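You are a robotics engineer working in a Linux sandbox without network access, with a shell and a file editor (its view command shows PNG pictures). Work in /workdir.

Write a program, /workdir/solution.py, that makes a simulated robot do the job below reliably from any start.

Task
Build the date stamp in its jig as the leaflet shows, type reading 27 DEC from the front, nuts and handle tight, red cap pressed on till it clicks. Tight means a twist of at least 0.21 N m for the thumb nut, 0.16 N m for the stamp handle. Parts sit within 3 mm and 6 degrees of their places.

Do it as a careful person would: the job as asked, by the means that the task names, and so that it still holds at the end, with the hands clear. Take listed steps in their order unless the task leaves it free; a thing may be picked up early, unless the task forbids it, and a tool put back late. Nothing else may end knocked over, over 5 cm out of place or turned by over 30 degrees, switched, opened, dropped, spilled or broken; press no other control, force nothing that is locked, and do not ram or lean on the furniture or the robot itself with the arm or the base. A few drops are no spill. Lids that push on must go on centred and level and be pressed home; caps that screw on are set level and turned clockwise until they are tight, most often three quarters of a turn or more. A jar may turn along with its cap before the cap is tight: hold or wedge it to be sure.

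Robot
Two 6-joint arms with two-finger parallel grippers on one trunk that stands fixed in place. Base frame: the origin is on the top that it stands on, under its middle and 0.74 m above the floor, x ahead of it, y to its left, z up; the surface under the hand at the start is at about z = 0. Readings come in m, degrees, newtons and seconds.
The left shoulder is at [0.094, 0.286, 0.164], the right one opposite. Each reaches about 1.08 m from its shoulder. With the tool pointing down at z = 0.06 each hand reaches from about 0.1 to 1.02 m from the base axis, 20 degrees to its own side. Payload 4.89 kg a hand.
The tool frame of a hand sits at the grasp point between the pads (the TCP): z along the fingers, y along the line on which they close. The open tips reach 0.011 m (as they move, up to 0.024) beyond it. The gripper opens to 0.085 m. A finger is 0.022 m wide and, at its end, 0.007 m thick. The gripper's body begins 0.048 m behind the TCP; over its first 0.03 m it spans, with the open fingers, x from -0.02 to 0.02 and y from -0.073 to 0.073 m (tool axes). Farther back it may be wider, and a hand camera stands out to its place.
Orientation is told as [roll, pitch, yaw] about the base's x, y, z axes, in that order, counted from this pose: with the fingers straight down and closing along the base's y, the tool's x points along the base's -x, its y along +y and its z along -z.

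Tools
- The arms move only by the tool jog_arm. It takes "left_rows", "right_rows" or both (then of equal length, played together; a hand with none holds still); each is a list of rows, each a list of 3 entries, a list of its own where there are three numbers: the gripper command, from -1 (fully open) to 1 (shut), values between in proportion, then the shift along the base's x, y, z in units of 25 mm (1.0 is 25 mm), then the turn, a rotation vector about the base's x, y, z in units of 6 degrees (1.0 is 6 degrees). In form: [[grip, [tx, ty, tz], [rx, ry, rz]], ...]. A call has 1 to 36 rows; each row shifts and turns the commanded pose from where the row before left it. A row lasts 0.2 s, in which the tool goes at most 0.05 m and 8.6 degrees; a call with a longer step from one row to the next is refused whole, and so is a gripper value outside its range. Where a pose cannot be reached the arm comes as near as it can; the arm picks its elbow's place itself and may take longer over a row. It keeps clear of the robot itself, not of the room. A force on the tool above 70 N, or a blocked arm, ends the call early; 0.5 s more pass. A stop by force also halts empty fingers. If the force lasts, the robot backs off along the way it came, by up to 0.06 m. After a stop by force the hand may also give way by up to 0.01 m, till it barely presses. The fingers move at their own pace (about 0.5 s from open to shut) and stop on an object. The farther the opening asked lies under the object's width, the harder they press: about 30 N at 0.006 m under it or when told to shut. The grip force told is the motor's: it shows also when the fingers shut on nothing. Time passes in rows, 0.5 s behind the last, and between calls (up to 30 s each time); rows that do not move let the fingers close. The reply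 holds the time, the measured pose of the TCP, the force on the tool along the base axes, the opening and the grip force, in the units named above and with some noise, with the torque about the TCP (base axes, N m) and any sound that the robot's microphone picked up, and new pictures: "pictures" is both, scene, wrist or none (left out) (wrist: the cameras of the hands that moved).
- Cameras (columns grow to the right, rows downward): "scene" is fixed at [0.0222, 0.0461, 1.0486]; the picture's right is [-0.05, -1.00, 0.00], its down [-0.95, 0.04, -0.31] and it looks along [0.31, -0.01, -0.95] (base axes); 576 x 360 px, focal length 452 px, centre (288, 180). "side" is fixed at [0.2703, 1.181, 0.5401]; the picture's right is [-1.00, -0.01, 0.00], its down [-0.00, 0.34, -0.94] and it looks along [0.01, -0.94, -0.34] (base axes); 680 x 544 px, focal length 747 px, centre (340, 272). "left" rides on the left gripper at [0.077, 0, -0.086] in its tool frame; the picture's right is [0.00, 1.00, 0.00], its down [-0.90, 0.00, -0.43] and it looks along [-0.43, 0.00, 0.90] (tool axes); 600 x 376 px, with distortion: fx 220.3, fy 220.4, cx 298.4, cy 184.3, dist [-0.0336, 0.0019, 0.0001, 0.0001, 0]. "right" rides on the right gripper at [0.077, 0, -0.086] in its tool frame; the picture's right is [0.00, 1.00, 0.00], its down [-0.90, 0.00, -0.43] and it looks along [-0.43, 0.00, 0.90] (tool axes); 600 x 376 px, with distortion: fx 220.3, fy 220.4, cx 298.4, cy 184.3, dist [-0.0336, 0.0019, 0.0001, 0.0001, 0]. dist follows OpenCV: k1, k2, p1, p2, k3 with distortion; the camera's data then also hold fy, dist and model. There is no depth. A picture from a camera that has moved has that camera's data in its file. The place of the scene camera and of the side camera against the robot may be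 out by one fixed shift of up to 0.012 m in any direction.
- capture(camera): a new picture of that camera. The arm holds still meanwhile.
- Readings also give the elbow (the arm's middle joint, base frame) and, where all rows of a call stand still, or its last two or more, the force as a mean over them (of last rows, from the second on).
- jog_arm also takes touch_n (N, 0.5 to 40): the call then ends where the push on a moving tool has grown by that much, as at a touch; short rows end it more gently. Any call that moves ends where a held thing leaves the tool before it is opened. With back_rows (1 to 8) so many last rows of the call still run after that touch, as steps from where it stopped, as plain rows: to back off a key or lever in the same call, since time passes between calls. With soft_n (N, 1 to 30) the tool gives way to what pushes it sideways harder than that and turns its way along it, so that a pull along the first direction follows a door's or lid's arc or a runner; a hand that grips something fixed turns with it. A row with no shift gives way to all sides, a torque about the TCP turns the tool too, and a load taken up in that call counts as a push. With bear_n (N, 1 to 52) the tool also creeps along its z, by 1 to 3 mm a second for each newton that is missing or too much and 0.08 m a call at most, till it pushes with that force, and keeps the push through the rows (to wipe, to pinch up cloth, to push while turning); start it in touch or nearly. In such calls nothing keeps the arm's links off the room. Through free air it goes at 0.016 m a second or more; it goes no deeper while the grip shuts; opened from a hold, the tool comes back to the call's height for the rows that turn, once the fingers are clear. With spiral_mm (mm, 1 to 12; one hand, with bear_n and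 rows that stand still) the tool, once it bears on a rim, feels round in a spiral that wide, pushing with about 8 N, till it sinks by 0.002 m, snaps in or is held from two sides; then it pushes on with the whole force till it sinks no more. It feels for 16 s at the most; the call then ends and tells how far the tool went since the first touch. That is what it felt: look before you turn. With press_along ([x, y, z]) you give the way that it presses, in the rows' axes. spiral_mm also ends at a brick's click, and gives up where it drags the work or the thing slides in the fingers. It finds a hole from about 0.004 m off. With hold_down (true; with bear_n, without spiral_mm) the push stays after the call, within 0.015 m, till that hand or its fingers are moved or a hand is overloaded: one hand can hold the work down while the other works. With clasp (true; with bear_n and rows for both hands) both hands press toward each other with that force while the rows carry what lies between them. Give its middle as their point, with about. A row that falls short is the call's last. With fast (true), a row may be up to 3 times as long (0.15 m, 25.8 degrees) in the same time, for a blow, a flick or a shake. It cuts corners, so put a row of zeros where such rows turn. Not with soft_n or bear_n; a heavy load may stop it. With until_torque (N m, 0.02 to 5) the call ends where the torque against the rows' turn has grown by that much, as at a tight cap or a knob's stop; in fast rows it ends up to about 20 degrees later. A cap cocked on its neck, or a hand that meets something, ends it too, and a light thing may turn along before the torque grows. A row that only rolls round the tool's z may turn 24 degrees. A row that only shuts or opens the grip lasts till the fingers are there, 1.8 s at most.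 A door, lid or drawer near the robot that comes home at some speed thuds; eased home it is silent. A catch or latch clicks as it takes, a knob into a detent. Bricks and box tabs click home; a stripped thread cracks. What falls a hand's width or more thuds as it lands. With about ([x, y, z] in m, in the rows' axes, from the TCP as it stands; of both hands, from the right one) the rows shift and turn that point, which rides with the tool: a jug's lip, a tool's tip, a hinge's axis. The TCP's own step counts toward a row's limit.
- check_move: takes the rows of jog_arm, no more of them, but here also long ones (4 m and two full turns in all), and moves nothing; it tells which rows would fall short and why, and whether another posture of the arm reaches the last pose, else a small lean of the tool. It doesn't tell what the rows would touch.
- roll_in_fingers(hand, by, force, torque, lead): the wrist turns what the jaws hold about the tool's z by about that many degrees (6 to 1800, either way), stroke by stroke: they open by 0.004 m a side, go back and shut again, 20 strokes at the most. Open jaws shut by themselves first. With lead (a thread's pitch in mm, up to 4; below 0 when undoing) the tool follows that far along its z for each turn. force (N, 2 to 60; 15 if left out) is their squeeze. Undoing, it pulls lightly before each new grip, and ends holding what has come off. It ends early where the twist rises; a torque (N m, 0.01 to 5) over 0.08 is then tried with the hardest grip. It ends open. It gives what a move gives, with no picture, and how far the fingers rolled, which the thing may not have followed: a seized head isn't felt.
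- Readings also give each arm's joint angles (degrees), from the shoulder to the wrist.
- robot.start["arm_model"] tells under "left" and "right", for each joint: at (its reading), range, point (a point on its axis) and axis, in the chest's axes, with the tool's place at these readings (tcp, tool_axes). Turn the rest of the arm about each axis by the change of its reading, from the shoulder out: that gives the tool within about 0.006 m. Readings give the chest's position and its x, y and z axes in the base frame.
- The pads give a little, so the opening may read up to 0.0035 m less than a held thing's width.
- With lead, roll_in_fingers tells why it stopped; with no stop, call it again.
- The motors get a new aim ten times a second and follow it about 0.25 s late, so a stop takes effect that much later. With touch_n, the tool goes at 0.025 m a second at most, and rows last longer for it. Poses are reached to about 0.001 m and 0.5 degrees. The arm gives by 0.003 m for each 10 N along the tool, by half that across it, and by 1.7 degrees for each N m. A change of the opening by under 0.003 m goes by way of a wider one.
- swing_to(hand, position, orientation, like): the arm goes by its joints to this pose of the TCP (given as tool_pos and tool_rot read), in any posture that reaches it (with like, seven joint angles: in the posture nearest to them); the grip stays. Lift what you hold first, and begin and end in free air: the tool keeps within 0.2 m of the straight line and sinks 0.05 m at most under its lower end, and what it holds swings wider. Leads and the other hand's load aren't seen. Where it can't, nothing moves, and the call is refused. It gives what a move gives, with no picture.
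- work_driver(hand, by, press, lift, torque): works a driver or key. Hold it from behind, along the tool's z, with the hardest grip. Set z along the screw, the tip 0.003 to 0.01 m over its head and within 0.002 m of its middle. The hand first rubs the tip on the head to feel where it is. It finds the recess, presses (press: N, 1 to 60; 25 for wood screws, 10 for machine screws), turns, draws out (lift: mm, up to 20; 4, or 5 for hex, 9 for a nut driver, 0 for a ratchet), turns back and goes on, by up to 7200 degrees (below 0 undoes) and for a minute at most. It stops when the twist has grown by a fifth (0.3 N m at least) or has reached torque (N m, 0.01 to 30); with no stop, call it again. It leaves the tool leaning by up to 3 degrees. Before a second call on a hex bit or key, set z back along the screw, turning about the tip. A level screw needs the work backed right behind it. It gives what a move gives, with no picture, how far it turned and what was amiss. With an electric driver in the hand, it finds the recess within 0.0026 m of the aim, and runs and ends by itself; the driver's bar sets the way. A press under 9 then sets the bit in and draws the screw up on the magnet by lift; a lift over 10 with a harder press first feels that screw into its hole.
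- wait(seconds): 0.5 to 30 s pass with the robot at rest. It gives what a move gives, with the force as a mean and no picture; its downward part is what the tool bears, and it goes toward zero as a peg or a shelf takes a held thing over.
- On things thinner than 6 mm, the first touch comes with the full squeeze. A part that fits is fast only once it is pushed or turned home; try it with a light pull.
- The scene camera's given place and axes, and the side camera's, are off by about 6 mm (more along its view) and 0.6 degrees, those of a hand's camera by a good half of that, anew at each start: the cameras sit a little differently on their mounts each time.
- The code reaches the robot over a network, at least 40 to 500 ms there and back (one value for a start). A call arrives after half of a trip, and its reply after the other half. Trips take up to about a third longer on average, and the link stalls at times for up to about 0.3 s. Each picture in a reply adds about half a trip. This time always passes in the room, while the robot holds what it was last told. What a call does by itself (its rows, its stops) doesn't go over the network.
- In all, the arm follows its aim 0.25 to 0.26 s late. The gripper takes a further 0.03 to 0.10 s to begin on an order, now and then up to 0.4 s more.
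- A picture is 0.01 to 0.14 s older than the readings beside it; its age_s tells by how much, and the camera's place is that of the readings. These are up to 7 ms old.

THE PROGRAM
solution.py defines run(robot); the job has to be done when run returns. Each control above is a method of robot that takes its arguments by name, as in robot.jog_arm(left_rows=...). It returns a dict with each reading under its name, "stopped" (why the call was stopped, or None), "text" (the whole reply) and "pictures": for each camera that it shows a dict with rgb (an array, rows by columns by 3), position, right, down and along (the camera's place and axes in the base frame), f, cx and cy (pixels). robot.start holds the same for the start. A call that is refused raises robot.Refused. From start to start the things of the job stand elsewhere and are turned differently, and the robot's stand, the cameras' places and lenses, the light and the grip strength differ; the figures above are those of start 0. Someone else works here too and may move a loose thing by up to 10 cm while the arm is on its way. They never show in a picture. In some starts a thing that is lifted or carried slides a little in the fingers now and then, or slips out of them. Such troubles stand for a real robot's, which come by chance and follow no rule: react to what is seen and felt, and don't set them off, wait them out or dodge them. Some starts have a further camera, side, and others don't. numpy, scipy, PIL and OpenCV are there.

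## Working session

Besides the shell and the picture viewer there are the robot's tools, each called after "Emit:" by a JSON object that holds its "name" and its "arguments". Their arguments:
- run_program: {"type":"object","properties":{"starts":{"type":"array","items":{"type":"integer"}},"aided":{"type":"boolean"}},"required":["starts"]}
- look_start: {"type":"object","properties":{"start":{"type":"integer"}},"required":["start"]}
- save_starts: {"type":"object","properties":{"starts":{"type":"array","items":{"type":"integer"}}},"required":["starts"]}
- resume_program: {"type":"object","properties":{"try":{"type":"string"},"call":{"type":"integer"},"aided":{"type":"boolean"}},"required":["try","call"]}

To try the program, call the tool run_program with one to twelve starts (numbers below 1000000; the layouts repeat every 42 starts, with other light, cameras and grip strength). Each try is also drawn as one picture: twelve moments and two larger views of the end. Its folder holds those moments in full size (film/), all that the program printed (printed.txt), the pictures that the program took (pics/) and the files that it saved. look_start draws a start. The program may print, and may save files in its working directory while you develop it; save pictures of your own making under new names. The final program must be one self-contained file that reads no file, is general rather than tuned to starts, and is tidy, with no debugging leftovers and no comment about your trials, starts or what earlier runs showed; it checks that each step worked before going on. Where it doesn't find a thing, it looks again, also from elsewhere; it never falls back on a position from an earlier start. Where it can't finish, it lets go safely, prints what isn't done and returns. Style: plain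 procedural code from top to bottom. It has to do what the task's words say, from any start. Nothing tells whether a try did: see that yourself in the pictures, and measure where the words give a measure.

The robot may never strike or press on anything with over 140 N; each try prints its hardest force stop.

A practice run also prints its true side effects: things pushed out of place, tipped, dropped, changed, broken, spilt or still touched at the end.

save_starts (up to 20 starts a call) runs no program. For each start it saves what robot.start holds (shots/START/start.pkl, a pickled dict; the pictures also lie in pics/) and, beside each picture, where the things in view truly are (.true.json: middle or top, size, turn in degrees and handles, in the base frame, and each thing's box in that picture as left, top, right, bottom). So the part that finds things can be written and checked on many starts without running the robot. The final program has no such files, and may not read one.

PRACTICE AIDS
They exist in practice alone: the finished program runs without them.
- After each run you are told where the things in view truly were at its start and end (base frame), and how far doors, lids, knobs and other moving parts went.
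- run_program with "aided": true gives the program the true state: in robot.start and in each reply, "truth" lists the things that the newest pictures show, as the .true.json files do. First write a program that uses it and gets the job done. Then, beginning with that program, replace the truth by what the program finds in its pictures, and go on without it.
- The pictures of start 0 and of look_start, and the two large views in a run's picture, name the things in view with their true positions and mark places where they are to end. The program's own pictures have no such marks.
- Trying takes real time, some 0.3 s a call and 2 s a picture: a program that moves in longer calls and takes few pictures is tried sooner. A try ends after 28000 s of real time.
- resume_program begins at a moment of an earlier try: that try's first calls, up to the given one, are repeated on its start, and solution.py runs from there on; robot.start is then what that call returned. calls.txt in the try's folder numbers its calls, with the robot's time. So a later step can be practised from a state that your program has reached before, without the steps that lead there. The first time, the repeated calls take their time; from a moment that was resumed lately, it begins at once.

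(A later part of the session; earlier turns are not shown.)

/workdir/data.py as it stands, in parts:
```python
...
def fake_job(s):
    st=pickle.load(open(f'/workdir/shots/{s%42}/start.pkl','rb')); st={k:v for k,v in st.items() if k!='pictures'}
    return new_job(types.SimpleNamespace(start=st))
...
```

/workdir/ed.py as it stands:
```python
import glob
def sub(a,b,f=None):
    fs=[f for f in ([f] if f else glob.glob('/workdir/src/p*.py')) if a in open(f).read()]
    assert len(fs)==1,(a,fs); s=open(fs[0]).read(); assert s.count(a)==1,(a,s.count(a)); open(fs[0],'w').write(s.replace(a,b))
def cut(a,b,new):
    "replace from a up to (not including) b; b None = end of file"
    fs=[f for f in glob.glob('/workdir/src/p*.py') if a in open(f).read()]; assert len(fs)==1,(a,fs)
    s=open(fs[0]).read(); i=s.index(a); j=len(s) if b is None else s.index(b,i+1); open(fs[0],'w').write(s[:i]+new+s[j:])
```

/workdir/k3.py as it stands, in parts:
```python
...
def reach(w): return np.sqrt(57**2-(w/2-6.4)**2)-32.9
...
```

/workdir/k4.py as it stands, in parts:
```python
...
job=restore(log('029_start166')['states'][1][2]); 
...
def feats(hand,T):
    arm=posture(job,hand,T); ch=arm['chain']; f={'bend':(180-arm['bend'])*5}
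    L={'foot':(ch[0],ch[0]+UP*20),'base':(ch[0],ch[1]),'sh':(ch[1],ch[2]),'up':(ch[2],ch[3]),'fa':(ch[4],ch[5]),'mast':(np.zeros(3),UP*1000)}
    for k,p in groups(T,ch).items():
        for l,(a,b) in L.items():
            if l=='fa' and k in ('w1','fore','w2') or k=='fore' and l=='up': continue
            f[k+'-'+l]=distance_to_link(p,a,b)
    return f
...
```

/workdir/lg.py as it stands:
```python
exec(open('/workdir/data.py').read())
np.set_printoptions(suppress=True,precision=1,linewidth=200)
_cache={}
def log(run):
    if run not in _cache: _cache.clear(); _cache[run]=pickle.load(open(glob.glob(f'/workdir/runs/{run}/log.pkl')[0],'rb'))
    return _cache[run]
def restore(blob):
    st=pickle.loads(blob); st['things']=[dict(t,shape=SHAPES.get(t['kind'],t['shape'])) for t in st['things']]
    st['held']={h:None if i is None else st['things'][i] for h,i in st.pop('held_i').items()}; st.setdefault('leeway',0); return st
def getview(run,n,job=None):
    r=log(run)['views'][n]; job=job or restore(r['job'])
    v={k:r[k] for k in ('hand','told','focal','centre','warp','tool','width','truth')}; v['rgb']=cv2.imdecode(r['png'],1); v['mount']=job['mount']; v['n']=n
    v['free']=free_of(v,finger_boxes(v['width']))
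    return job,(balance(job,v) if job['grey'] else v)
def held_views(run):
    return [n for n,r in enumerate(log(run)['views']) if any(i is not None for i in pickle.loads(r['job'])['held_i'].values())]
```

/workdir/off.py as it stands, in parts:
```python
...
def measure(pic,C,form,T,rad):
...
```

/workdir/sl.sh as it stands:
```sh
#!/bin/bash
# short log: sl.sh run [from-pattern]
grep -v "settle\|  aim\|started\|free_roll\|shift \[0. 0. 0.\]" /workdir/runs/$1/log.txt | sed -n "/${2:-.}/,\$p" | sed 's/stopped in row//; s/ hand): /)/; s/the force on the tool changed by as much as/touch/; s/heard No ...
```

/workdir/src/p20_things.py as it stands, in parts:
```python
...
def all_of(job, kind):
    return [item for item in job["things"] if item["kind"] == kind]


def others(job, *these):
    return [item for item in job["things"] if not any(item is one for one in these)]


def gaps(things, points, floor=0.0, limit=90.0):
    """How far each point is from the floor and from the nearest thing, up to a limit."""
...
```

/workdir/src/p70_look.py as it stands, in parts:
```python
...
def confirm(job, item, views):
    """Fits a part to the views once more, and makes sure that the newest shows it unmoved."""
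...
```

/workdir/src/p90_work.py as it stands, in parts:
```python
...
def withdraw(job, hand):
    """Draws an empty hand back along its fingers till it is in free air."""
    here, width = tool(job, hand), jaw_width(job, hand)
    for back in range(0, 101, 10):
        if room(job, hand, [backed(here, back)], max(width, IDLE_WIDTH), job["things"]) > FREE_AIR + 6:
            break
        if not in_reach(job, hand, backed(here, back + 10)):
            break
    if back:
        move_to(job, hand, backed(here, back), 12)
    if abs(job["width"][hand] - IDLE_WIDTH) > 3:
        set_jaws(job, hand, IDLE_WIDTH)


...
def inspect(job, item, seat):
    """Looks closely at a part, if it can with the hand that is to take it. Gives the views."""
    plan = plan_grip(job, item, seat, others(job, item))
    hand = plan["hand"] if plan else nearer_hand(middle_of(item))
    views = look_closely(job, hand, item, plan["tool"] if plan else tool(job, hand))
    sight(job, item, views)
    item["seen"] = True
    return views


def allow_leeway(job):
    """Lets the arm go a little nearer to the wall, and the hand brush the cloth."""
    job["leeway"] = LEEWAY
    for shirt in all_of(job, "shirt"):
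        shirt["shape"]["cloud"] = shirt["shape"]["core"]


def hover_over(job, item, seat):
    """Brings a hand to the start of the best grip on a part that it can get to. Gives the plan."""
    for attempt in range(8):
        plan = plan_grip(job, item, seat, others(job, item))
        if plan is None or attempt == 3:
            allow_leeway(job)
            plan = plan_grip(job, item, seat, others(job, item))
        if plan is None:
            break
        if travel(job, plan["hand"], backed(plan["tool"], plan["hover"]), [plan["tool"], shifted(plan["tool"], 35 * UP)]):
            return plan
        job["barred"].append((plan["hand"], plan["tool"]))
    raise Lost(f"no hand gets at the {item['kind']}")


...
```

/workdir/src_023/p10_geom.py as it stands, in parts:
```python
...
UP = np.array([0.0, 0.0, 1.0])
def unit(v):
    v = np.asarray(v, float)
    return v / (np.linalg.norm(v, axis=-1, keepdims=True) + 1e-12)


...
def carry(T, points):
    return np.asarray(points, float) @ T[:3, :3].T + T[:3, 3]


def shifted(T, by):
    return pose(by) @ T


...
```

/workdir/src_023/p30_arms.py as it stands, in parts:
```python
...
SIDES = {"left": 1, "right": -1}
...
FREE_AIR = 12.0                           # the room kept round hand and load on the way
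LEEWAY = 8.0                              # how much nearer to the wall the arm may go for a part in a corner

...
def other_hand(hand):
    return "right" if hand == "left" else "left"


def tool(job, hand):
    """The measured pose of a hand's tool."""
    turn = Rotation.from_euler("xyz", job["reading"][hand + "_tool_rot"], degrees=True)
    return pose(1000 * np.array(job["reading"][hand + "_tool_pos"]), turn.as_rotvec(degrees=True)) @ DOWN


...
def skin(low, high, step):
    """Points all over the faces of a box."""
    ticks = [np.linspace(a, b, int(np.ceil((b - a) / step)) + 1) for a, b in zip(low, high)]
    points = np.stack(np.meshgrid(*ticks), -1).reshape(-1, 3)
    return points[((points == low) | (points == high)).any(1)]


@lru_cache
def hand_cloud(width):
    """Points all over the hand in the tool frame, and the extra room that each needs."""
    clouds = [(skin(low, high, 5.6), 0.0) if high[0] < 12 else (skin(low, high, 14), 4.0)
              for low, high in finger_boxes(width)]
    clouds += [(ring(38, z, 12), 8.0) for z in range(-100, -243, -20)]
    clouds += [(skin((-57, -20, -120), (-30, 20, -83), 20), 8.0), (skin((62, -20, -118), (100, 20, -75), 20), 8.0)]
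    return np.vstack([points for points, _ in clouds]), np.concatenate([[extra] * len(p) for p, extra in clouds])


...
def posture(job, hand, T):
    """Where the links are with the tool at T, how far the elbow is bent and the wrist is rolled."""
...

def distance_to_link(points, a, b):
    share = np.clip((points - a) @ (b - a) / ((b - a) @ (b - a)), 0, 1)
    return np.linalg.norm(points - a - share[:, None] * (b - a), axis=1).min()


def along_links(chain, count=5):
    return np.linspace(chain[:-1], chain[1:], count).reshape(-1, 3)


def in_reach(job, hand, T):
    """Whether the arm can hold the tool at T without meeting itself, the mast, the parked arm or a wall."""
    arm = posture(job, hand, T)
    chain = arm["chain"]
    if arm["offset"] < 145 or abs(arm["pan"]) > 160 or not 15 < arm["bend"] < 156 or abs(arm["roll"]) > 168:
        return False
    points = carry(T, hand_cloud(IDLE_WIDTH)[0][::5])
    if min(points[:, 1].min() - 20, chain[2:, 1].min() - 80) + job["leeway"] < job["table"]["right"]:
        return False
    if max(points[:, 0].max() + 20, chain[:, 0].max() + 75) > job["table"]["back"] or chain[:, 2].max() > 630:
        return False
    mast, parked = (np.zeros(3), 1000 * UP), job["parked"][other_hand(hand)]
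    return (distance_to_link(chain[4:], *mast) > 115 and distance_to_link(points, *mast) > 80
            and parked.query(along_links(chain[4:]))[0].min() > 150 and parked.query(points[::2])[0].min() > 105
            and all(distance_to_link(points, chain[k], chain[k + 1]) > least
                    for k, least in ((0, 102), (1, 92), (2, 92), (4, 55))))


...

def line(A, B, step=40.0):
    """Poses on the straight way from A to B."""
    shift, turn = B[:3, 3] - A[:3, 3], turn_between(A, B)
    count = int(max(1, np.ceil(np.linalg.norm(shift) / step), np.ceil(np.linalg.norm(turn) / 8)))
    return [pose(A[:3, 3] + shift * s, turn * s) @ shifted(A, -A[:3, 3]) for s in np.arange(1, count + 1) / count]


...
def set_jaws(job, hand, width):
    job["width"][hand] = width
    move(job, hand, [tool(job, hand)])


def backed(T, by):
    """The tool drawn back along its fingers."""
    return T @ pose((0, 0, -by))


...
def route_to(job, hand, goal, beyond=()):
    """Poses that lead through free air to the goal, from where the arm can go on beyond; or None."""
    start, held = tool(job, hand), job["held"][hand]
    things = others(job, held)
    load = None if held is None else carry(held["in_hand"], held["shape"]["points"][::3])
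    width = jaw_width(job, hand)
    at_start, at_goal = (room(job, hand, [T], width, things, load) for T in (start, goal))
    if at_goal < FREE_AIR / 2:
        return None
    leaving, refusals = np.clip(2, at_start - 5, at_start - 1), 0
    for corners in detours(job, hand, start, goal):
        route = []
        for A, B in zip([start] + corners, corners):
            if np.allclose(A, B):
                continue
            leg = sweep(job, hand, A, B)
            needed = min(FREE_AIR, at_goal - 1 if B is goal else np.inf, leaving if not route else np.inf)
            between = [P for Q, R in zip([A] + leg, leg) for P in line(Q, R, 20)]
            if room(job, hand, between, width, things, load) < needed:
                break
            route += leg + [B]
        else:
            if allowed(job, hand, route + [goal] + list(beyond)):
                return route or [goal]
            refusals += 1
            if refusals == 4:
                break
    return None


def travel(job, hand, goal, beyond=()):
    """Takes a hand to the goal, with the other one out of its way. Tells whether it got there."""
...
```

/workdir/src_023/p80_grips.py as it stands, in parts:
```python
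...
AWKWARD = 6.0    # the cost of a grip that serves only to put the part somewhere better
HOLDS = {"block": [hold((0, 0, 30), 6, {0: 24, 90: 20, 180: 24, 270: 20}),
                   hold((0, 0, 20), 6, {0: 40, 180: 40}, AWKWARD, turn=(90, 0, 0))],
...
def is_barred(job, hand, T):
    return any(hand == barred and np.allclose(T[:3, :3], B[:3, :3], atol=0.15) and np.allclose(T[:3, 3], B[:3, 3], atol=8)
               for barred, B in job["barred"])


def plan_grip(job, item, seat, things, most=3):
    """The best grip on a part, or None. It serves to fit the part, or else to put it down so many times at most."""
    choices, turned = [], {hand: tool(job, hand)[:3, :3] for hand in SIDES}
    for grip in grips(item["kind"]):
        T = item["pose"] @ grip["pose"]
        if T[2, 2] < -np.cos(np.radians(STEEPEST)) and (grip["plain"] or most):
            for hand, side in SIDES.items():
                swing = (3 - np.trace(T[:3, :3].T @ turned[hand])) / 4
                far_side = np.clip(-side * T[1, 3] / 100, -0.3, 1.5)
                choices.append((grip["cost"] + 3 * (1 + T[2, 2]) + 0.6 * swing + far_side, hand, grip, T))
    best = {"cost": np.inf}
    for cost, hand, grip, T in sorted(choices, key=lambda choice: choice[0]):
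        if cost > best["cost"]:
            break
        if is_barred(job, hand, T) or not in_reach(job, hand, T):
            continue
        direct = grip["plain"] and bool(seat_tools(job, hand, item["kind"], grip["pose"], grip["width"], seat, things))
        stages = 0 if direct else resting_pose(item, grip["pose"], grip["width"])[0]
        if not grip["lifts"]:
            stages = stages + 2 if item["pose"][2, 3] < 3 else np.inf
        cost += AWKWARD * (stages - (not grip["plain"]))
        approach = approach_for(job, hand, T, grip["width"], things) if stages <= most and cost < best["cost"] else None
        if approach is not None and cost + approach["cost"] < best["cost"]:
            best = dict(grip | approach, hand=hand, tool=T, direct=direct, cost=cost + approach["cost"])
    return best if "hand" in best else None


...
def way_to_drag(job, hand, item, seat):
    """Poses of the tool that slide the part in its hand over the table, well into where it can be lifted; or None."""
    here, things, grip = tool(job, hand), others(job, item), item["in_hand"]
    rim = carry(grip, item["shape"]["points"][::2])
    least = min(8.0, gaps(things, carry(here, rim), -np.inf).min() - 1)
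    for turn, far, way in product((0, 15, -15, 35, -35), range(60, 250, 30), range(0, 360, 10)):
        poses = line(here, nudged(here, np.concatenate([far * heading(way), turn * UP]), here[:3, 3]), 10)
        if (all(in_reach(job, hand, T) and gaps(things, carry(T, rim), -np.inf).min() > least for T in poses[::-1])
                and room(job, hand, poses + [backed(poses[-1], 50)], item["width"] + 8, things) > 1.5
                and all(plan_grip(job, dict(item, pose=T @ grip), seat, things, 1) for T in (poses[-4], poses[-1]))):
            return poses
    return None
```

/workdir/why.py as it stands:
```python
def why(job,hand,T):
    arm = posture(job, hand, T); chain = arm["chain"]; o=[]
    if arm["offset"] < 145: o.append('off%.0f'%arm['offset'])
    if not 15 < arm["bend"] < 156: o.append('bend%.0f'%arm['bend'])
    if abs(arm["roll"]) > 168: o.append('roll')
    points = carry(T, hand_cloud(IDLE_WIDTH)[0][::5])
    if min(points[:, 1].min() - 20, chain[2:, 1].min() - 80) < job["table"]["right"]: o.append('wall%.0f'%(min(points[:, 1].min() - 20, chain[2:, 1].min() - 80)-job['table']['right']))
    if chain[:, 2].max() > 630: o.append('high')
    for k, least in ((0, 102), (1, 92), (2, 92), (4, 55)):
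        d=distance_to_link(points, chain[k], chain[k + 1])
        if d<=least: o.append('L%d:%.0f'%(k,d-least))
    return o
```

```bash
cd /workdir && cat > k5.py <<'E'
exec(open('/workdir/k4.py').read().split("if __name__")[0])
exec(open('/workdir/why.py').read())
r=log('029_start166')['views'][29]; job=restore(r['job']); job['parked']=fake_job(0)['parked']
st=log('029_start166')['states'][1]
seat=dict(st[3][1]); seat['base']=all_of(job,'frame')[0]
it=[t for t in job['things'] if t['sign']=='7'][0]
for k in range(4):
    p=plan_grip(job,it,seat,others(job,it))
    if not p: break
    for T in (backed(p['tool'],p['hover']),p['tool'],shifted(p['tool'],35*UP)):
        f=feats('left',T); a=posture(job,'left',T)
        print(T[:3,3],T[:3,2],'pan %.0f bend %.0f roll %.0f'%(a['pan'],a['bend'],a['roll']),{k:round(v) for k,v in f.items() if v<135})
    print(a['chain'])
    job['barred'].append(('left',p['tool']))
print(job['reading']['left_joint angles'],job['reading']['left_elbow'],posture(job,'left',tool(job,'left'))['chain'],job['shoulder'])
E
python3 k5.py
```

```text
2154 299
[186.8 314.1  94.4] [-0.2  0.5 -0.8] pan -25 bend 145 roll -36 {'pad-base': 133, 'knu-sh': 126, 'knu-up': 134, 'cam-base': 131, 'cam-sh': 127, 'cam-fa': 94}
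[171.7 348.2  41.2] [-0.2  0.5 -0.8] pan -19 bend 155 roll -42 {'bend': 124, 'pad-foot': 99, 'pad-base': 99, 'knu-foot': 121, 'knu-base': 112, 'knu-sh': 114, 'knu-up': 120, 'cam-base': 90, 'cam-sh': 88, 'cam-fa': 87}
[171.7 348.2  76.2] [-0.2  0.5 -0.8] pan -19 bend 152 roll -42 {'pad-foot': 108, 'pad-base': 99, 'pad-sh': 123, 'knu-base': 112, 'knu-sh': 99, 'knu-up': 112, 'cam-base': 95, 'cam-sh': 93, 'cam-fa': 87}
[[  59.9  420.     0. ]
 [  59.9  420.   164. ]
 [  15.4  289.4  164. ]
 [-160.   349.2  546.5]
 [-115.5  479.8  546.5]
 [ 185.5  377.2  317.2]
 [ 142.2  250.4  317.2]
 [ 227.7  221.2  274.4]]
[193.9 297.9  79.1] [-0.3  0.7 -0.6] pan -34 bend 135 roll -20 {'cam-fa': 94}
[172.4 346.7  41.8] [-0.3  0.7 -0.6] pan -28 bend 146 roll -24 {'pad-foot': 100, 'pad-base': 98, 'knu-foot': 130, 'knu-base': 122, 'cam-base': 128, 'cam-sh': 125, 'cam-fa': 81}
[172.4 346.7  76.8] [-0.3  0.7 -0.6] pan -28 bend 144 roll -24 {'pad-foot': 111, 'pad-base': 98, 'pad-sh': 130, 'knu-base': 122, 'knu-sh': 121, 'cam-base': 134, 'cam-sh': 130, 'cam-fa': 81}
[[ 59.9 420.    0. ]
 [ 59.9 420.  164. ]
 [ -5.1 298.3 164. ]
 [-33.3 313.3 587.8]
 [ 31.7 435.  587.8]
 [256.9 314.8 290.3]
 [193.8 196.6 290.3]
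 [252.4 165.3 215.6]]
[186.  315.7 102.3] [-0.2  0.5 -0.8] pan -25 bend 144 roll 144 {'pad-base': 132, 'knu-sh': 122, 'knu-up': 131, 'con-fa': 122}
[171.  349.9  49. ] [-0.2  0.5 -0.8] pan -18 bend 155 roll 138 {'bend': 126, 'pad-foot': 99, 'pad-base': 97, 'knu-foot': 123, 'knu-base': 110, 'knu-sh': 109, 'knu-up': 117, 'con-base': 122, 'con-sh': 114, 'con-fa': 118}
[171.  349.9  84. ] [-0.2  0.5 -0.8] pan -18 bend 151 roll 138 {'pad-foot': 110, 'pad-base': 97, 'pad-sh': 118, 'knu-base': 110, 'knu-sh': 94, 'knu-up': 109, 'con-base': 124, 'con-sh': 115, 'con-fa': 118}
[[  59.9  420.     0. ]
 [  59.9  420.   164. ]
 [  16.2  289.1  164. ]
 [-170.4  351.5  540.8]
 [-126.6  482.3  540.8]
 [ 183.7  378.6  324.9]
 [ 141.2  251.5  324.9]
 [ 227.   222.9  282.3]]
[19.9, -10.0, 0.0, 139.5, 103.6, 114.6, -40.2] [-0.011, 0.4367, 0.5825] [[ 59.9 420.    0. ]
 [ 59.9 420.  164. ]
 [ 13.  290.2 164. ]
 [-55.8 315.1 582.7]
 [ -8.9 444.9 582.7]
 [275.1 342.2 332.8]
 [229.6 216.2 332.8]
 [314.1 185.6 288.9]] {'left': array([ 59.9, 420. , 164. ]), 'right': array([  59.9, -420. ,  164. ])}
```

```bash
cd /workdir && cat > k6.py <<'E'
exec(open('/workdir/k4.py').read().split("if __name__")[0])
F=[feats(h,T) for h,T,_,_ in S]
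rows=[]
for (h,T,y,txt),f in zip(S,F):
    if f['bend']>125 and min(f['knu-sh'],f['knu-up'],f['con-sh'],f['con-up'],f['cam-sh'],f['cam-up'],f['cam-base'])>100 and min(f['pad-base'],f['knu-base'])<108:
        d=T[:3,3]-job['shoulder'][h]*(1,1,0); o=unit(d*(1,1,0))
        rows.append((f['pad-base'],f['knu-base'],f['pad-foot'],np.hypot(*d[:2]),d[2],SIDES[h]*np.degrees(np.arctan2(d[1],d[0])),*(100*o@T[:3,:3]),y))
for r in sorted(rows): print(np.round(r).astype(int))
E
python3 k6.py | head -130
```

```text
2154 299
[ 78  90  79 117  26 -86  26 -70 -67  15]
[ 79 104  88 116  44 -21 -24 -51 -82  12]
[ 81  92  82 120  30 -81  17 -78 -60  13]
[ 84 109  88 119  43  38 -45 -47 -76  13]
[ 85  97  85 124  24  17  18 -71 -68  16]
[ 86 103  93 124  46  45 -15  64 -76  11]
[ 86 113  86 115  32 -34  78 -27 -56   0]
[ 86 112  97 122  47 -77  23 -46 -86   7]
[ 86 109  86 121  31   9  62 -50 -61   4]
[ 86  97  91 124  48  29  -1 -76 -65  14]
[ 86  95  91 126  53  19 -40  77 -49  14]
[ 87 108  89 124  24 -24  16  56 -81   6]
[ 87  95  87 126  18  41  17  79 -58   0]
[ 87  94  91 125  52  41 -10  82 -57   9]
[ 87 101  87 126  15 -51 -21 -75 -62  15]
[ 87  96  94 126  50 -50  42  67 -61  16]
[ 87 109  89 124  26 -64  27 -55 -79  15]
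[ 87 105  93 125  40  14  29 -60 -75  16]
[ 87 102  88 121  18  28 -62  43 -66  12]
[ 88 109  88 126  17  25  48  62 -62   0]
[ 88 101  98 125  52  -7 -52 -58 -63  13]
[ 88 113  88 112  34  38  74 -18 -65   7]
[ 88  92  89 128  34 -47 -35  80 -49  13]
[ 88 101  89 128  22 -95  35  69 -63   8]
[ 88 117  91 121  45 -26 -55  42 -72  10]
[ 89 108  93 127  57 -96  50 -65 -58   7]
[ 89 119  95 121  53  45  51  38 -77   5]
[ 89 100  94 128  48  52  33 -72 -61  13]
[ 89  91  92 121  36  33 -71  53 -46   8]
[ 89 108  94 126  39  44  28 -55 -78  10]
[ 89 105  92 127  37  -9 -38  62 -69   7]
[ 90  98  90 129  28  29  17 -79 -59   8]
[ 90 107  91 129  31  66 -26  69 -67  14]
[ 90 102  91 129  30 -86  26 -70 -67   0]
[ 90 115  94 127  49   3  42  57 -71  11]
[ 90 123  91 122  29 -64 -45 -36 -82  16]
[ 91  99  91 129  26 -96  11  78 -62  11]
[ 91 123  97 116  57 -20  56  15 -82  10]
[ 91 104  91 130  21 -89 -35 -69 -64   3]
[ 91  91  94 123  36 -31 -73  55 -41   0]
[ 91 105  92 130  30 -61  23  76 -61  11]
[ 91  91  91 130  19 -14 -38  85 -38   3]
[ 91 116 100 128  48 -21 -24 -51 -82   0]
[ 92 105  92 129  21 -71   1 -71 -70   8]
[ 92 112  99 128  50 -24   1  62 -78   0]
[ 92 125  93 122  39 -50 -52 -31 -80  10]
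[ 92 111  96 122  32  53  65  29 -71  12]
[ 92 113  94 128  40  12  51  54 -67  12]
[ 92 122 101 119  54  42 -53 -19 -83  10]
[ 92 104  98 132  49  40  26 -73 -63   0]
[ 92 104  93 130  43  16  56 -66 -51  10]
[ 92 102  96 130  54 -92  56 -68 -47   8]
[ 92  97  96 130  40 -74  53  67 -52   7]
[ 92 124  95 119  49  31  60  18 -78   4]
[ 93 111  94 129  31 -27  47 -55 -69   3]
[ 93 104  95 132  34 -81  17 -78 -60   0]
[ 93  99  93 131  19  37   1 -81 -58   0]
[ 93 124 102 120  56 -33  49 -21 -85   0]
[ 93 120 102 128  48  20 -31 -44 -84   5]
[ 93 114  94 119  19  36 -68  19 -71   7]
[ 93 116 102 131  51  -6  15 -61 -78   7]
[ 94 114 101 130  43 -52 -40 -48 -78  10]
[ 94 115 101 131  43 -32  25  53 -81   0]
[ 94 124  95 118  53 -67  67  -7 -74   4]
[ 94 108  95 133  27 -93 -30 -69 -66   4]
[ 94 119  98 128  34 -33 -42  41 -81   0]
[ 94  98  99 134  51  55 -27 -84 -48   7]
[ 94 110 102 133  55 -78  37  65 -66   0]
[ 94 109  96 133  37  25 -11  73 -67   3]
[ 95 102 102 134  58 -71  27 -77 -58   4]
[ 95 102  95 134  27 -72 -34 -74 -58   3]
[ 95 118  95 118  25 -67  79 -14 -60   0]
[ 95 113  95 132  21  39   8 -65 -76   0]
[ 95 102 104 134  57   3  46 -69 -56   9]
[ 95 111  95 131  17 -78  53 -50 -69   0]
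[ 96 108  97 134  29 -69 -38  65 -66   0]
[ 96 120 101 131  47  38 -45 -47 -76   0]
[ 96 124 102 130  53  50 -43 -46 -77   6]
[ 96 125  98 129  37  66 -48 -40 -78   8]
[ 96 109  98 134  26 -46 -48 -61 -62   6]
[ 96 125  97 128  42 -59  61  38 -70   3]
[ 96 112 103 134  54  -6  -7  70 -71   4]
[ 96 105  98 133  29 -26  58 -58 -58   0]
[ 97 111 100 135  36  40 -13  68 -72   0]
[ 97 109  98 136  28  17  18 -71 -68   0]
[ 97 114  97 134  16  34  -3 -64 -76   0]
[ 97 130  99 120  38   6 -50  -7 -86   4]
[ 97 119 104 135  51 -30 -28 -60 -75   0]
[ 97 100  97 136  18 -77  35  77 -53   0]
[ 97 103 104 137  55 -14  29 -76 -58   0]
[ 97 113  97 129  33 -31  69 -46 -56   0]
[ 97 114 100 132  52  -8 -63 -53 -57   0]
[ 97 106  97 135  17  53  48 -64 -60   0]
[ 97 106 101 132  37   3  64 -51 -58   5]
[ 97 128  97 130  16 -58 -52 -41 -75   0]
[ 97 100  99 137  44 -81 -33 -84 -43   0]
[ 97 124 110 129  61 -24  47  34 -82   0]
[ 97 117  99 134  26 -89   0 -61 -79   0]
[ 97 129 102 120  55 -42 -53   4 -85   6]
[ 98 121 106 133  46  39  32 -46 -83   0]
[ 98 109  99 136  44  22  51 -67 -53   4]
[ 98 115 106 136  50  45 -15  64 -76   0]
[ 98 106 100 137  40 -81  32  72 -62   0]
[ 98 114 108 137  60  30 -23  68 -70   0]
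[ 98 100  99 136  42  67  -3 -89 -46   7]
[ 98 124  98 127  36 -34  78 -27 -56   0]
[  98  113  105  136   56 -107   -8  -73  -68    4]
[ 98 130  98 123  20 -63 -61  15 -78   0]
[ 98 124 102 125  42   9 -63  22 -74   4]
[ 98 124 109 134  51 -77  23 -46 -86   0]
[ 98 120  98 133  35   9  62 -50 -61   0]
[ 98 104 101 137  40 -75  46  69 -56   0]
[ 98 108 100 137  31   3  12  76 -63   5]
[ 98 109 104 136  52  29  -1 -76 -65   0]
[ 98 107 103 138  57  19 -40  77 -49   0]
[ 99 106 104 137  56  41 -10  82 -57   0]
[ 99 120 101 136  28 -24  16  56 -81   0]
[ 99 107  99 138  22  41  17  79 -58   0]
[ 99 113 109 136  60  42  -2  70 -71   0]
[ 99 112  99 138  19 -82  31 -68 -67   0]
[ 99 113  99 138  19 -51 -21 -75 -62   0]
[ 99 110 104 138  48  69 -27 -73 -63   4]
[ 99 116 107 137  51   3  23 -65 -73   4]
[ 99 108 106 138  54 -50  42  67 -61   0]
[ 99 116 100 123  27  65  78 -21 -60   4]
[ 99 128 101 127  48 -24  66 -25 -71   0]
[ 99 121 102 136  30 -64  27 -55 -79   0]
[ 99 130 100 124  33  -2 -59 -12 -80   0]
[ 99 121 111 136  54 -31  22 -52 -83   0]Exception ignored on flushing sys.stdout:
BrokenPipeError: [Errno 32] Broken pipe
```

```bash
cd /workdir && cat > k7.py <<'E'
exec(open('/workdir/k4.py').read().split("if __name__")[0])
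F=[feats(h,T) for h,T,_,_ in S]; Y=np.array([s[2] for s in S])
G=['pad','knu','con','cam']; Lk=['base','sh','up']
X=np.array([[f[g+'-'+l] for g in G for l in Lk]+[f['bend']] for f in F]); names=[g+'-'+l for g in G for l in Lk]+['bend']
for w in (1,3,8):
    th=np.array([95,80,80,95,80,80,100,85,85,80,70,70,110.])
    def cost(th):
        free=(X>th).all(1); return w*(free&(Y>0)).sum()+(~free&(Y==0)).sum(),(free&(Y>0)).sum(),(~free&(Y==0)).sum()
    for _ in range(5):
        for i in range(len(th)):
            c=[]
            for v in range(50,135):
                t=th.copy(); t[i]=v; c.append((cost(t)[0],-v))
            th[i]=-min(c)[1]
    print(w,dict(zip(names,th.astype(int).tolist())),cost(th))
E
python3 k7.py
```

```text
2154 299
1 {'pad-base': 95, 'pad-sh': 94, 'pad-up': 94, 'knu-base': 89, 'knu-sh': 81, 'knu-up': 83, 'con-base': 107, 'con-sh': 82, 'con-up': 82, 'cam-base': 74, 'cam-sh': 57, 'cam-up': 66, 'bend': 104} (np.int64(128), np.int64(58), np.int64(70))
3 {'pad-base': 99, 'pad-sh': 94, 'pad-up': 94, 'knu-base': 91, 'knu-sh': 85, 'knu-up': 87, 'con-base': 107, 'con-sh': 82, 'con-up': 82, 'cam-base': 74, 'cam-sh': 57, 'cam-up': 66, 'bend': 106} (np.int64(201), np.int64(12), np.int64(165))
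8 {'pad-base': 99, 'pad-sh': 117, 'pad-up': 117, 'knu-base': 91, 'knu-sh': 84, 'knu-up': 90, 'con-base': 107, 'con-sh': 84, 'con-up': 84, 'cam-base': 74, 'cam-sh': 67, 'cam-up': 70, 'bend': 106} (np.int64(287), np.int64(6), np.int64(239))
```

```bash
cd /workdir && cp -r src src_029 && cat > e1.py <<'E'
from ed import *
sub('''def hand_cloud(width):
    """Points all over the hand in the tool frame, and the extra room that each needs."""
    clouds = [(skin(low, high, 5.6), 0.0) if high[0] < 12 else (skin(low, high, 14), 4.0)
''','''def hand_cloud(width, step=5.6):
    """Points all over the hand in the tool frame, and the extra room that each needs."""
    clouds = [(skin(low, high, step), 0.0) if high[0] < 12 else (skin(low, high, 2.5 * step), 4.0)
''')
sub('''def distance_to_link(points, a, b):
    share = np.clip((points - a) @ (b - a) / ((b - a) @ (b - a)), 0, 1)
    return np.linalg.norm(points - a - share[:, None] * (b - a), axis=1).min()
''','''def distance_to_link(points, a, b, slack=0.0):
    share = np.clip((points - a) @ (b - a) / ((b - a) @ (b - a)), 0, 1)
    return (np.linalg.norm(points - a - share[:, None] * (b - a), axis=1) + slack).min()
''')
cut('def in_reach(job, hand, T):','def line(A, B','''def in_reach(job, hand, T, width):
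    """Whether the arm can hold the tool at T without meeting itself, the mast, the parked arm or a wall."""
    arm, leeway = posture(job, hand, T), job["leeway"]
    chain = arm["chain"]
    if arm["offset"] < 145 or abs(arm["pan"]) > 160 or not 15 < arm["bend"] < 156 + leeway / 4 or abs(arm["roll"]) > 168:
        return False
    corners, extra = hand_cloud(round(width), 22)
    points = carry(T, corners)
    if min(points[:, 1].min() - 20, chain[2:, 1].min() - 80) + leeway < job["table"]["right"]:
        return False
    if max(points[:, 0].max() + 20, chain[:, 0].max() + 75) > job["table"]["back"] or chain[:, 2].max() > 630:
        return False
    mast, parked = (np.zeros(3), 1000 * UP), job["parked"][other_hand(hand)]
    return (distance_to_link(chain[4:], *mast) > 115 and distance_to_link(points, *mast) > 80
            and parked.query(along_links(chain[4:]))[0].min() > 150 and parked.query(points[::2])[0].min() > 105
            and distance_to_link(points, chain[4], chain[5]) > 55
            and all(distance_to_link(points, chain[k], chain[k + 1], 2 * extra) + leeway > least
                    for k, least in enumerate((108, 103, 104))))


def clearance(job, hand, poses, width, things, load=None):
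    """The least gap round hand, arm and load at any of the poses."""
    cloud, extra = hand_cloud(round(width))
    if load is not None:
        cloud, extra = np.vstack([cloud, load]), np.concatenate([extra, np.zeros(len(load))])
    least = np.inf
    for T in poses:
        links = along_links(posture(job, hand, T)["chain"][4:])
        points = np.vstack([carry(T, cloud), links]) + 2 * UP
        least = min(least, (gaps(things, points) - np.concatenate([extra, np.full(len(links), 62)])).min())
    return least


def room(job, hand, poses, width, things, load=None):
    """The clearance at the poses; far below zero if any is out of reach."""
    if not all(in_reach(job, hand, T, width) for T in poses):
        return -np.inf
    return clearance(job, hand, poses, width, things, load)


''')
sub('''    at_start, at_goal = (room(job, hand, [T], width, things, load) for T in (start, goal))
''','''    at_start, at_goal = clearance(job, hand, [start], width, things, load), room(job, hand, [goal], width, things, load)
''')
sub('''            if room(job, hand, between, width, things, load) < needed:
''','''            measure = room if route or in_reach(job, hand, start, width) else clearance
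            if measure(job, hand, between, width, things, load) < needed:
''')
sub('if is_barred(job, hand, T) or not in_reach(job, hand, T):','if is_barred(job, hand, T) or not in_reach(job, hand, T, grip["width"] + 8):')
sub('if (all(in_reach(job, hand, T) and gaps(things, carry(T, rim), -np.inf).min() > least for T in poses[::-1])',
    'if (all(in_reach(job, hand, T, item["width"]) and gaps(things, carry(T, rim), -np.inf).min() > least\n                for T in poses[::-1])')
sub('if not in_reach(job, hand, backed(here, back + 10)):','if not in_reach(job, hand, backed(here, back + 10), width) and in_reach(job, hand, backed(here, back), width):')
sub('{0: 24, 90: 20, 180: 24, 270: 20}),','{0: 24, 90: 20, 180: 24, 270: 20}, slides=(0, 6, -6, 10, -10)),')
sub('LEEWAY = 8.0                              # how much nearer to the wall the arm may go for a part in a corner','LEEWAY = 8.0                              # how much nearer to the wall or itself the arm may go for a part in a corner')
sub('"""Lets the arm go a little nearer to the wall, and the hand brush the cloth."""','"""Lets the arm go a little nearer to the wall and to itself, and the hand brush the cloth."""')
sub('''        if travel(job, plan["hand"], backed(plan["tool"], plan["hover"]), [plan["tool"], shifted(plan["tool"], 35 * UP)]):
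''','''        set_jaws(job, plan["hand"], plan["opening"])
        if travel(job, plan["hand"], backed(plan["tool"], plan["hover"]), [plan["tool"], shifted(plan["tool"], 35 * UP)]):
''')
sub('''    hand = plan["hand"]
    set_jaws(job, hand, plan["opening"])
    confirm(''','''    hand = plan["hand"]
    confirm(''')
E
python3 e1.py; cat dev.py scene.py; cat > k8.py <<'E'
exec(open('/workdir/k4.py').read().split("if __name__")[0])
job['parked']=fake_job(0)['parked']; job['table']={'left':np.inf,'right':-np.inf,'back':np.inf}
Y=np.array([s[2] for s in S])
for lee in (0,8):
    job['leeway']=lee; ok=np.array([in_reach(job,h,T,46) for h,T,_,_ in S]); print(lee,'false free',(ok&(Y>0)).sum(),'false hit',(~ok&(Y==0)).sum(), 'of free',(Y==0).sum())
print(len(hand_cloud(46,22)[0]),len(hand_cloud(46)[0]))
E
python3 k8.py
```

```text
# loads the source parts into one namespace for offline work
import sys; sys.path.insert(0,"/workdir")
import glob as _g
for _f in sorted(_g.glob('/workdir/src/p*.py')): exec(compile(open(_f).read(),_f,'exec'))
import pickle, time
from mont import mont
exec(open('/workdir/lg.py').read())
def scene(s):
    T=_things(s); job=fake_job(s); by={}
    for t in T: by.setdefault(kind_of(t['name']),[]).append(t)
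    sh=true_mid(by['shirt'][0]) if 'shirt' in by else None
    jig=true_mid(by['jig'][0])[:2] if 'jig' in by else true_mid(by['frame'][0])[:2] if 'frame' in by else np.round((sh[:2]-(257,143))/50)*50+(10,-5)
    job['table']={'left':jig[1]+620,'right':jig[1]-625,'back':jig[0]+390}
    job['things']=[dict(thing(k,pose((*jig,0),UP*-90)),fitted=True) for k in('jig','frame')]
    def mk(k,t):
        R=pose(turn=UP*t['yaw']); it=thing(k,shifted(R,true_mid(t)-carry(R,SHAPES[k]['middle'])))
        low=carry(it['pose'],SHAPES[k]['corners'])[:,2].min()
        if low<1.5 or t.get('tilt',0)>60: it['pose']=shifted(it['pose'],-low*UP)
        it['true_tilt']=t.get('tilt',0)
        if k=='block': it.update(sign=NAME[t['name'].split()[-1]],match=1,matches={g:float(g==NAME[t['name'].split()[-1]]) for g in SIGNS})
        return it
    for k in ('case','board','leaflet',*PARTS):
        job['things']+=[mk(k,t) for t in by.get(k,[])]
    if 'board' not in by: job['things'].append(thing('board',pose((jig[0],jig[1]-280,0),UP*-90)))
    if sh is not None:
        g=np.stack(np.meshgrid(*[np.arange(-100,101,8)]*2,np.arange(4,145,10)),-1).reshape(-1,3); g=g[np.linalg.norm(g/(100,110,150),axis=1)<1]+(*sh[:2],0)
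        job['things'].append(thing("shirt", np.eye(4), {"pieces": [], "cloud": cKDTree(g), "middle": g.mean(0),"radius": np.linalg.norm(g - g.mean(0), axis=1).max()}))
    for h in SIDES:
        P=parking(h); job['reading'].update({h+'_tool_pos':P[:3,3]/1000,h+'_tool_rot':Rotation.from_matrix((P@DOWN)[:3,:3]).as_euler('xyz',degrees=True),h+'_gripper_width':.046})
    return job
if __name__=='__main__':
  for s in [int(a) for a in sys.argv[1:]] or range(42):
    job=scene(s); o='%2d'%s; t0=time.time()
    for step in STEPS:
        seat=dict(zip(("name", "kind", "sign", "on", "place"), step)); seat["base"] = next(item for item in all_of(job, seat["on"]) if item["fitted"])
        it=choose(job,seat)
        if it is None: o+=' ?'; job['things'].append(dict(thing(seat['kind'],seat_pose(seat)),fitted=True)); continue
        r=plan_grip(job,it,seat,others(job,it)); o+=' '+(seat['sign'] or seat['kind'][:3])
        o+=':NONE%s'%middle_of(it).round() if r is None else ':'+r['hand'][0]+('' if r['direct'] else '*%.0f'%angle(r['tool'][:3, 2], -UP))+('' if r['opening']-r['width']>15 else '/%d'%(r['opening']-r['width']))
        it['pose']=seat_pose(seat); it['fitted']=True
    print(o,'%.0fs'%(time.time()-t0),flush=True)
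2154 299
0 false free 0 false hit 799 of free 1855
8 false free 8 false hit 332 of free 1855
248 826
```

```bash
cd /workdir && sed -i 's/"cloud": cKDTree(g), /"cloud": cKDTree(g), "core": cKDTree(g), /; s/r=plan_grip(job,it,seat,others(job,it)); o+=. .+(seat\[.sign.\] or seat\[.kind.\]\[:3\])/job["leeway"]=0; r=plan_grip(job,it,seat,others(job,it)); o+=" "+(seat["sign"] or seat["kind"][:3])\n        if r is None: allow_leeway(job); r=plan_grip(job,it,seat,others(job,it)); o+="(LEE)"/' scene.py && sed -i 's/points = carry(T, hand_cloud(IDLE_WIDTH)\[0\]\[::5\])/points = carry(T, hand_cloud(46,22)[0])/' why.py && python3 scene.py
```

```text
 0 2:l 7:l D:l E:l C:l*12 pla:r nut:r nut:r han:r cap:r*12 2s
 1 2:l 7:l D:l E:l C:l pla:r nut:r nut:r han:r cap:r*24 2s
 2 2:l*24 7:l D:l E:l C:l*12 pla:r nut:r*12 nut:r*24 han:r*35 ? 0s
 3 2:l*24 7:l D:l E:l C:l pla:r*12 nut:r nut:r han:r cap:r*12 2s
 4 2:l 7:l*12 D:l*12 E:l*12 C:l*35 pla:r*12 nut:r*12 nut:r*24 han:r*12 cap:r*24 3s
 5 2:l*24 7:l D:l E:l C:l*12 pla:r nut:r nut:r*12 han:r*12 cap:r*24 1s
 6 2:l*12 7:l*35 D:l E:l C:l*12 pla:r*24 nut:r nut:r*12 han:r*12 cap:r*24 3s
 7 2:l 7:l D:l E:l C:l*24 pla:r nut:r nut:r han:r cap:r*24 1s
 8 2:l 7:l D:l E:l C:l pla:l*0 nut:r nut:r han:r cap:r 2s
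 9 2:l*35 7:l D:l E:l C:l pla:r nut:r nut:r han:r cap:r*12 1s
10 2:l 7:r D:l E:l C:l pla:r*0 nut:r nut:r han:r cap:r*35 1s
11 2:l 7:l D:l E:l C:l pla:r nut:r nut:r han:r cap:r*35 1s
12 2:l 7:l D:l E:l C:l*12 pla:r nut:r nut:r*12 han:r*12 cap:r*24 1s
13 2:l 7:l*12/12 D:l E:l C:l pla:r nut:r nut:r*12 han:r cap:r*12 4s
14 2:l 7:l D:l E:l C:l*12 pla:r nut:r nut:r han:r cap:r*45 1s
15 2:l 7:l D:l E:l C:l*24 pla:r nut:r nut:r han:r cap:r*12 1s
16 2:l 7:l D:l E:l C:l pla:r nut:r nut:r*12 han:r cap:r*12 1s
17 2:l 7:l*12 D:l E:l C:l pla:r nut:r nut:r han:r cap:r*12 1s
18 2:l*12 7:l D:l E:l C:l pla:r/12 nut:r nut:r han:r cap:r 2s
19 2:l 7:l*12 D:l E:l C:l pla:r nut:r nut:r han:r cap:r*12 1s
20 2:l 7:l D:l E:l C:l*24 pla:r nut:r nut:r*12 han:r*12 cap:r*24 2s
21 2:l*12 7:l D:l E:l C:l pla:r*12 nut:r nut:r han:r cap:r 3s
22 2:l*12 7:l*12 D:l E:l C:l pla:r*12 nut:r*12 nut:r*24 han:r*12 cap:r*24 0s
23 2:l 7:l D:l E:l C:l*12 pla:r nut:r*12 nut:r*12 han:r*12 cap:r*24 2s
24 2:r*24 7:l D:l E:l C:l pla:r*12 nut:r nut:r*12 han:r cap:r*12 1s
25 2:l*12 7:l D:l E:l C:l pla:r nut:r nut:r han:r cap:r*12 1s
26 2:l 7:l D:l E:l C:l pla:r nut:r nut:r han:r cap:r 2s
27 2:l 7:l D:l E:l C:l*12 pla:r*24 nut:r nut:r*12 han:r*12 cap:r*24 1s
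28 2:l 7:l*12 D:l E:l C:l*12 pla:r/8 nut:r*12 nut:r*24 han:r*35 cap(LEE):r*45 2s
29 2:l 7:l D:l E:l C:l pla:r*35 nut:r nut:r*12 han:r cap:r*12 1s
30 2:l*12 7:l D:l E:l C:l pla:r nut:r nut:r*12 han:r cap:r*12 1s
31 2:l*35 7:l D:l E:l C:l pla:r nut:r nut:r han:r cap:r*35 2s
32 2:l*24 7:l D:l E:l C:l pla:r nut:r nut:r han:r cap:r*12 1s
33 2:l*24 7:l*12 D:l E:l C:l*12 pla:r nut:r nut:r han:r cap(LEE):r*45 2s
34 2:r 7:r D:l E:l C:l pla:r*12 nut:r*12 nut:r*24 han:r*12 cap:r*24 1s
35 2:l 7:l D:l E:l C:l pla:r nut:r nut:r han:r cap:r 2s
36 2:l*24 7:l D:l E:l C:l*12 pla:r*24 nut:r nut:r han:r cap:r*12 3s
37 2:l 7:l*24 D:l E:l*12 C:l*24 pla:r*24 nut:l nut:r*24 han:r*12 cap:r*24 3s
38 2:l 7:l D:l E:l C:l*24 pla:r nut:r*12 nut:r*12 han:r*24 cap:r*35 1s
39 2:l*12 7:l D:l E:l C:l*24 pla:r nut:r nut:r*12 han:r*24 cap:r*35 2s
40 2:l 7(LEE):l*35 D:l E:l C:l*12 pla:r nut:r nut:l han:r*12 cap:r*24 1s
41 2:l*12 7:l D:l E:l C:l pla:r nut:r*12 nut:r*12 han:r*24 cap:r*24 0s
```

```bash
cd /workdir && ./sl.sh 029_start162 "==== step top plate" 200 | grep -v "block\|jig\|frame\|board\|case\|leaflet\| nut \| cap \|handle" | head -50; cat t23.py
```

```text
[297 367s] ==== step top plate real 540 cpu 33
[303 373s]  sits_right v[62, 63] True [ 0.7 -0.   0.1]  ERR [0.4 0.8 0. ] tilt 0 dyaw 0.2
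[303 373s]  sits_right v[62, 63] True [ 0.3 -0.1  0.1]  ERR [-0.1  0.2  0. ] tilt 0 dyaw 0.5
[303 373s]  sits_right v[62, 63] True [ 0.3 -0.   0. ]  ERR [-0.4  0.4  0. ] tilt 0 dyaw 0.4
[303 373s]  sits_right v[62, 63] True [ 0.7 -0.2  0.3]  ERR [0.6 0.5 0. ] tilt 0 dyaw 0.0
[303 373s]  sits_right v[62, 63] True [0.2 0.4 0.5]  ERR [0.2 0.2 0. ] tilt 0 dyaw -0.2
[303 373s] == install top plate
[303 373s]  plan cpu 0.7 right direct=False plain=False w8 open26 cost10.2 lean 24 roll -138 grip [-0.6 -0.5 36.9]
[311 385s]  sight v[64, 65] plate at [ 222.5 -402.    10.5] tilt 0 s0.67  ERR [ 0.5  0.  -0.5] tilt 0 dyaw -0.2 cpu 0.5
[311 385s]  plan cpu 0.3 right direct=False plain=False w8 open26 cost9.6 lean 24 roll -139 grip [-0.6 -0.5 36.9]
[315 388s] confirm raised the plate has moved
[315 388s] grasp raised the plate has moved
[325 399s] search_near cpu 2 [ 222.5 -402.    10.5] ['plate at [ 167.  -392.8   10.5] tilt 0 s0.73']
[325 399s]  plan cpu 0.4 right direct=False plain=False w8 open26 cost12.3 lean 55 roll 13 grip [-12.2  -4.4  33.1]
[331 406s] sight raised the plate is not where it was
[371 439s] survey cpu 22 {'left': 660, 'right': -585, 'back': 688} views 84
[371 439s]        plate at [ 167.1 -392.2   10.5] tilt 0 s0.55  ERR [ 0.1  0.8 -0.5] tilt 0 dyaw -0.7
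[371 439s]  plan cpu 0.5 right direct=False plain=False w8 open26 cost12.3 lean 55 roll 13 grip [-12.2  -4.4  33.1]
[377 466s] sight raised the plate is not where it was
[386 474s] search_near cpu 8 [ 167.1 -392.2   10.5] ['plate at [ 167.2 -393.    10.5] tilt 0 s0.51']
[386 474s]  plan cpu 0.5 right direct=False plain=False w8 open26 cost12.4 lean 55 roll 13 grip [-12.2  -4.4  33.1]
[392 488s] sight raised the plate is not where it was
[417 510s]    route right [ 340.  -391.3  268.5] None cpu 0.0
[429 520s] survey cpu 18 {'left': 660, 'right': -585, 'back': 688} views 102
[429 520s]        plate at [ 167.2 -392.1   10.5] tilt 0 s0.51  ERR [ 0.2  0.9 -0.5] tilt 0 dyaw -0.6
[429 520s]  plan cpu 0.5 right direct=False plain=False w8 open26 cost12.2 lean 55 roll 13 grip [-12.2  -4.4  33.1]
[435 545s] sight raised the plate is not where it was
[442 550s]    short: right hand : row 1, 2, 3 (row 1: the arm would meet the robot's body; short by 0.018 m and 1.0 degrees; another posture of the arm reaches the l
[443 550s]    short: right hand : row 1, 2, 3 (row 1: the arm would meet the robot's body; short by 0.018 m and 1.0 degrees; another posture of the arm reaches the l
[444 550s]    short: right hand : row 1, 2, 3 (row 1: the arm would meet the robot's body; short by 0.018 m and 1.0 degrees; another posture of the arm reaches the l
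[445 550s]    short: right hand : row 1, 2, 3 (row 1: the arm would meet the robot's body; short by 0.018 m and 1.0 degrees; another posture of the arm reaches the l
[445 550s]    route right [ 161.8 -277.8  224.8] None cpu 0.0
[446 550s]    short: right hand : row 1, 2, 3 (row 1: the arm would meet the robot's body; short by 0.017 m and 1.0 degrees; another posture of the arm reaches the l
[447 550s]    short: right hand : row 1, 2, 3 (row 1: the arm would meet the robot's body; short by 0.017 m and 1.0 degrees; another posture of the arm reaches the l
[448 550s]    short: right hand : row 1, 2, 3 (row 1: the arm would meet the robot's body; short by 0.017 m and 1.0 degrees; another posture of the arm reaches the l
[449 550s]    short: right hand : row 1, 2, 3 (row 1: the arm would meet the robot's body; short by 0.017 m and 1.0 degrees; another posture of the arm reaches the l
[449 550s]    route right [ 163.2 -278.2  225. ] None cpu 0.0
[452 554s] search_near cpu 8 [ 167.2 -392.1   10.5] ['plate at [ 167.1 -392.9   10.5] tilt 0 s0.55']
[452 554s]  plan cpu 0.4 right direct=False plain=False w8 open26 cost12.3 lean 55 roll 13 grip [-12.2  -4.4  33.1]
[458 567s] sight raised the plate is not where it was
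[483 588s]    route right [ 340.  -461.7  271.5] None cpu 0.0
[495 596s] survey cpu 19 {'left': 660, 'right': -585, 'back': 687} views 120
[495 596s]        plate at [ 167.4 -391.9   10.5] tilt 0 s0.55  ERR [ 0.4  1.1 -0.5] tilt 0 dyaw -0.7
[495 596s]  plan cpu 0.5 right direct=False plain=False w8 open26 cost12.3 lean 55 roll 13 grip [-12.2  -4.4  33.1]
[501 622s] sight raised the plate is not where it was
[510 629s] search_near cpu 8 [ 167.4 -391.9   10.5] ['plate at [ 167.1 -392.9   10.5] tilt 0 s0.52']
[510 629s]  plan cpu 0.5 right direct=False plain=False w8 open26 cost12.4 lean 55 roll 13 grip [-12.2  -4.4  33.1]
[516 643s] sight raised the plate is not where it was
[556 676s] survey cpu 21 {'left': 660, 'right': -585, 'back': 687} views 139
[556 676s]        plate at [ 167.1 -392.5   10.5] tilt 0 s0.50  ERR [ 0.1  0.5 -0.5] tilt 0 dyaw -0.5
exec(open('/workdir/lg.py').read())
# run kind a b : all candidate fits of a sighting, with overlay of the chosen
run,kind=sys.argv[1:3]; ims=[]
for a in map(int,sys.argv[3:]):
    b=a+1; job,v=getview(run,b); V=[getview(run,k,job)[1] for k in (a,b)]; P=carry(v['tool'],(25,0,100))
    it=min([t for t in all_of(job,kind) if not t['fitted']],key=lambda t:np.linalg.norm(middle_of(t)-P))
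    _f=fitted; _l=levelled
    def levelled(views,item,things):
        r=_l(views,item,things); print('     free %.0f e%.0f s%.2f'%(angle(item['pose'][:3,2],UP),item['evidence'],item['support']),end=''); return r
    def fitted(*a):
        r=_f(*a); print(' ->',middle_of(r),'%.0f e%.0f s%.2f'%(angle(r['pose'][:3,2],UP),r['evidence'],r['support'])); return r
    print(a,'truth',[(t['centre'],t.get('tilt')) for t in [cmp(it,V[0]['truth'])[0]] if t])
    try: sight(job,it,V)
    except Lost: print('lost')
    fitted,levelled=_f,_l
    for v in V: ims+=[draw(v,[],middle_of(it),45,4),draw(v,[it],middle_of(it),45,4)]
mont(ims,4,'a.png')
```

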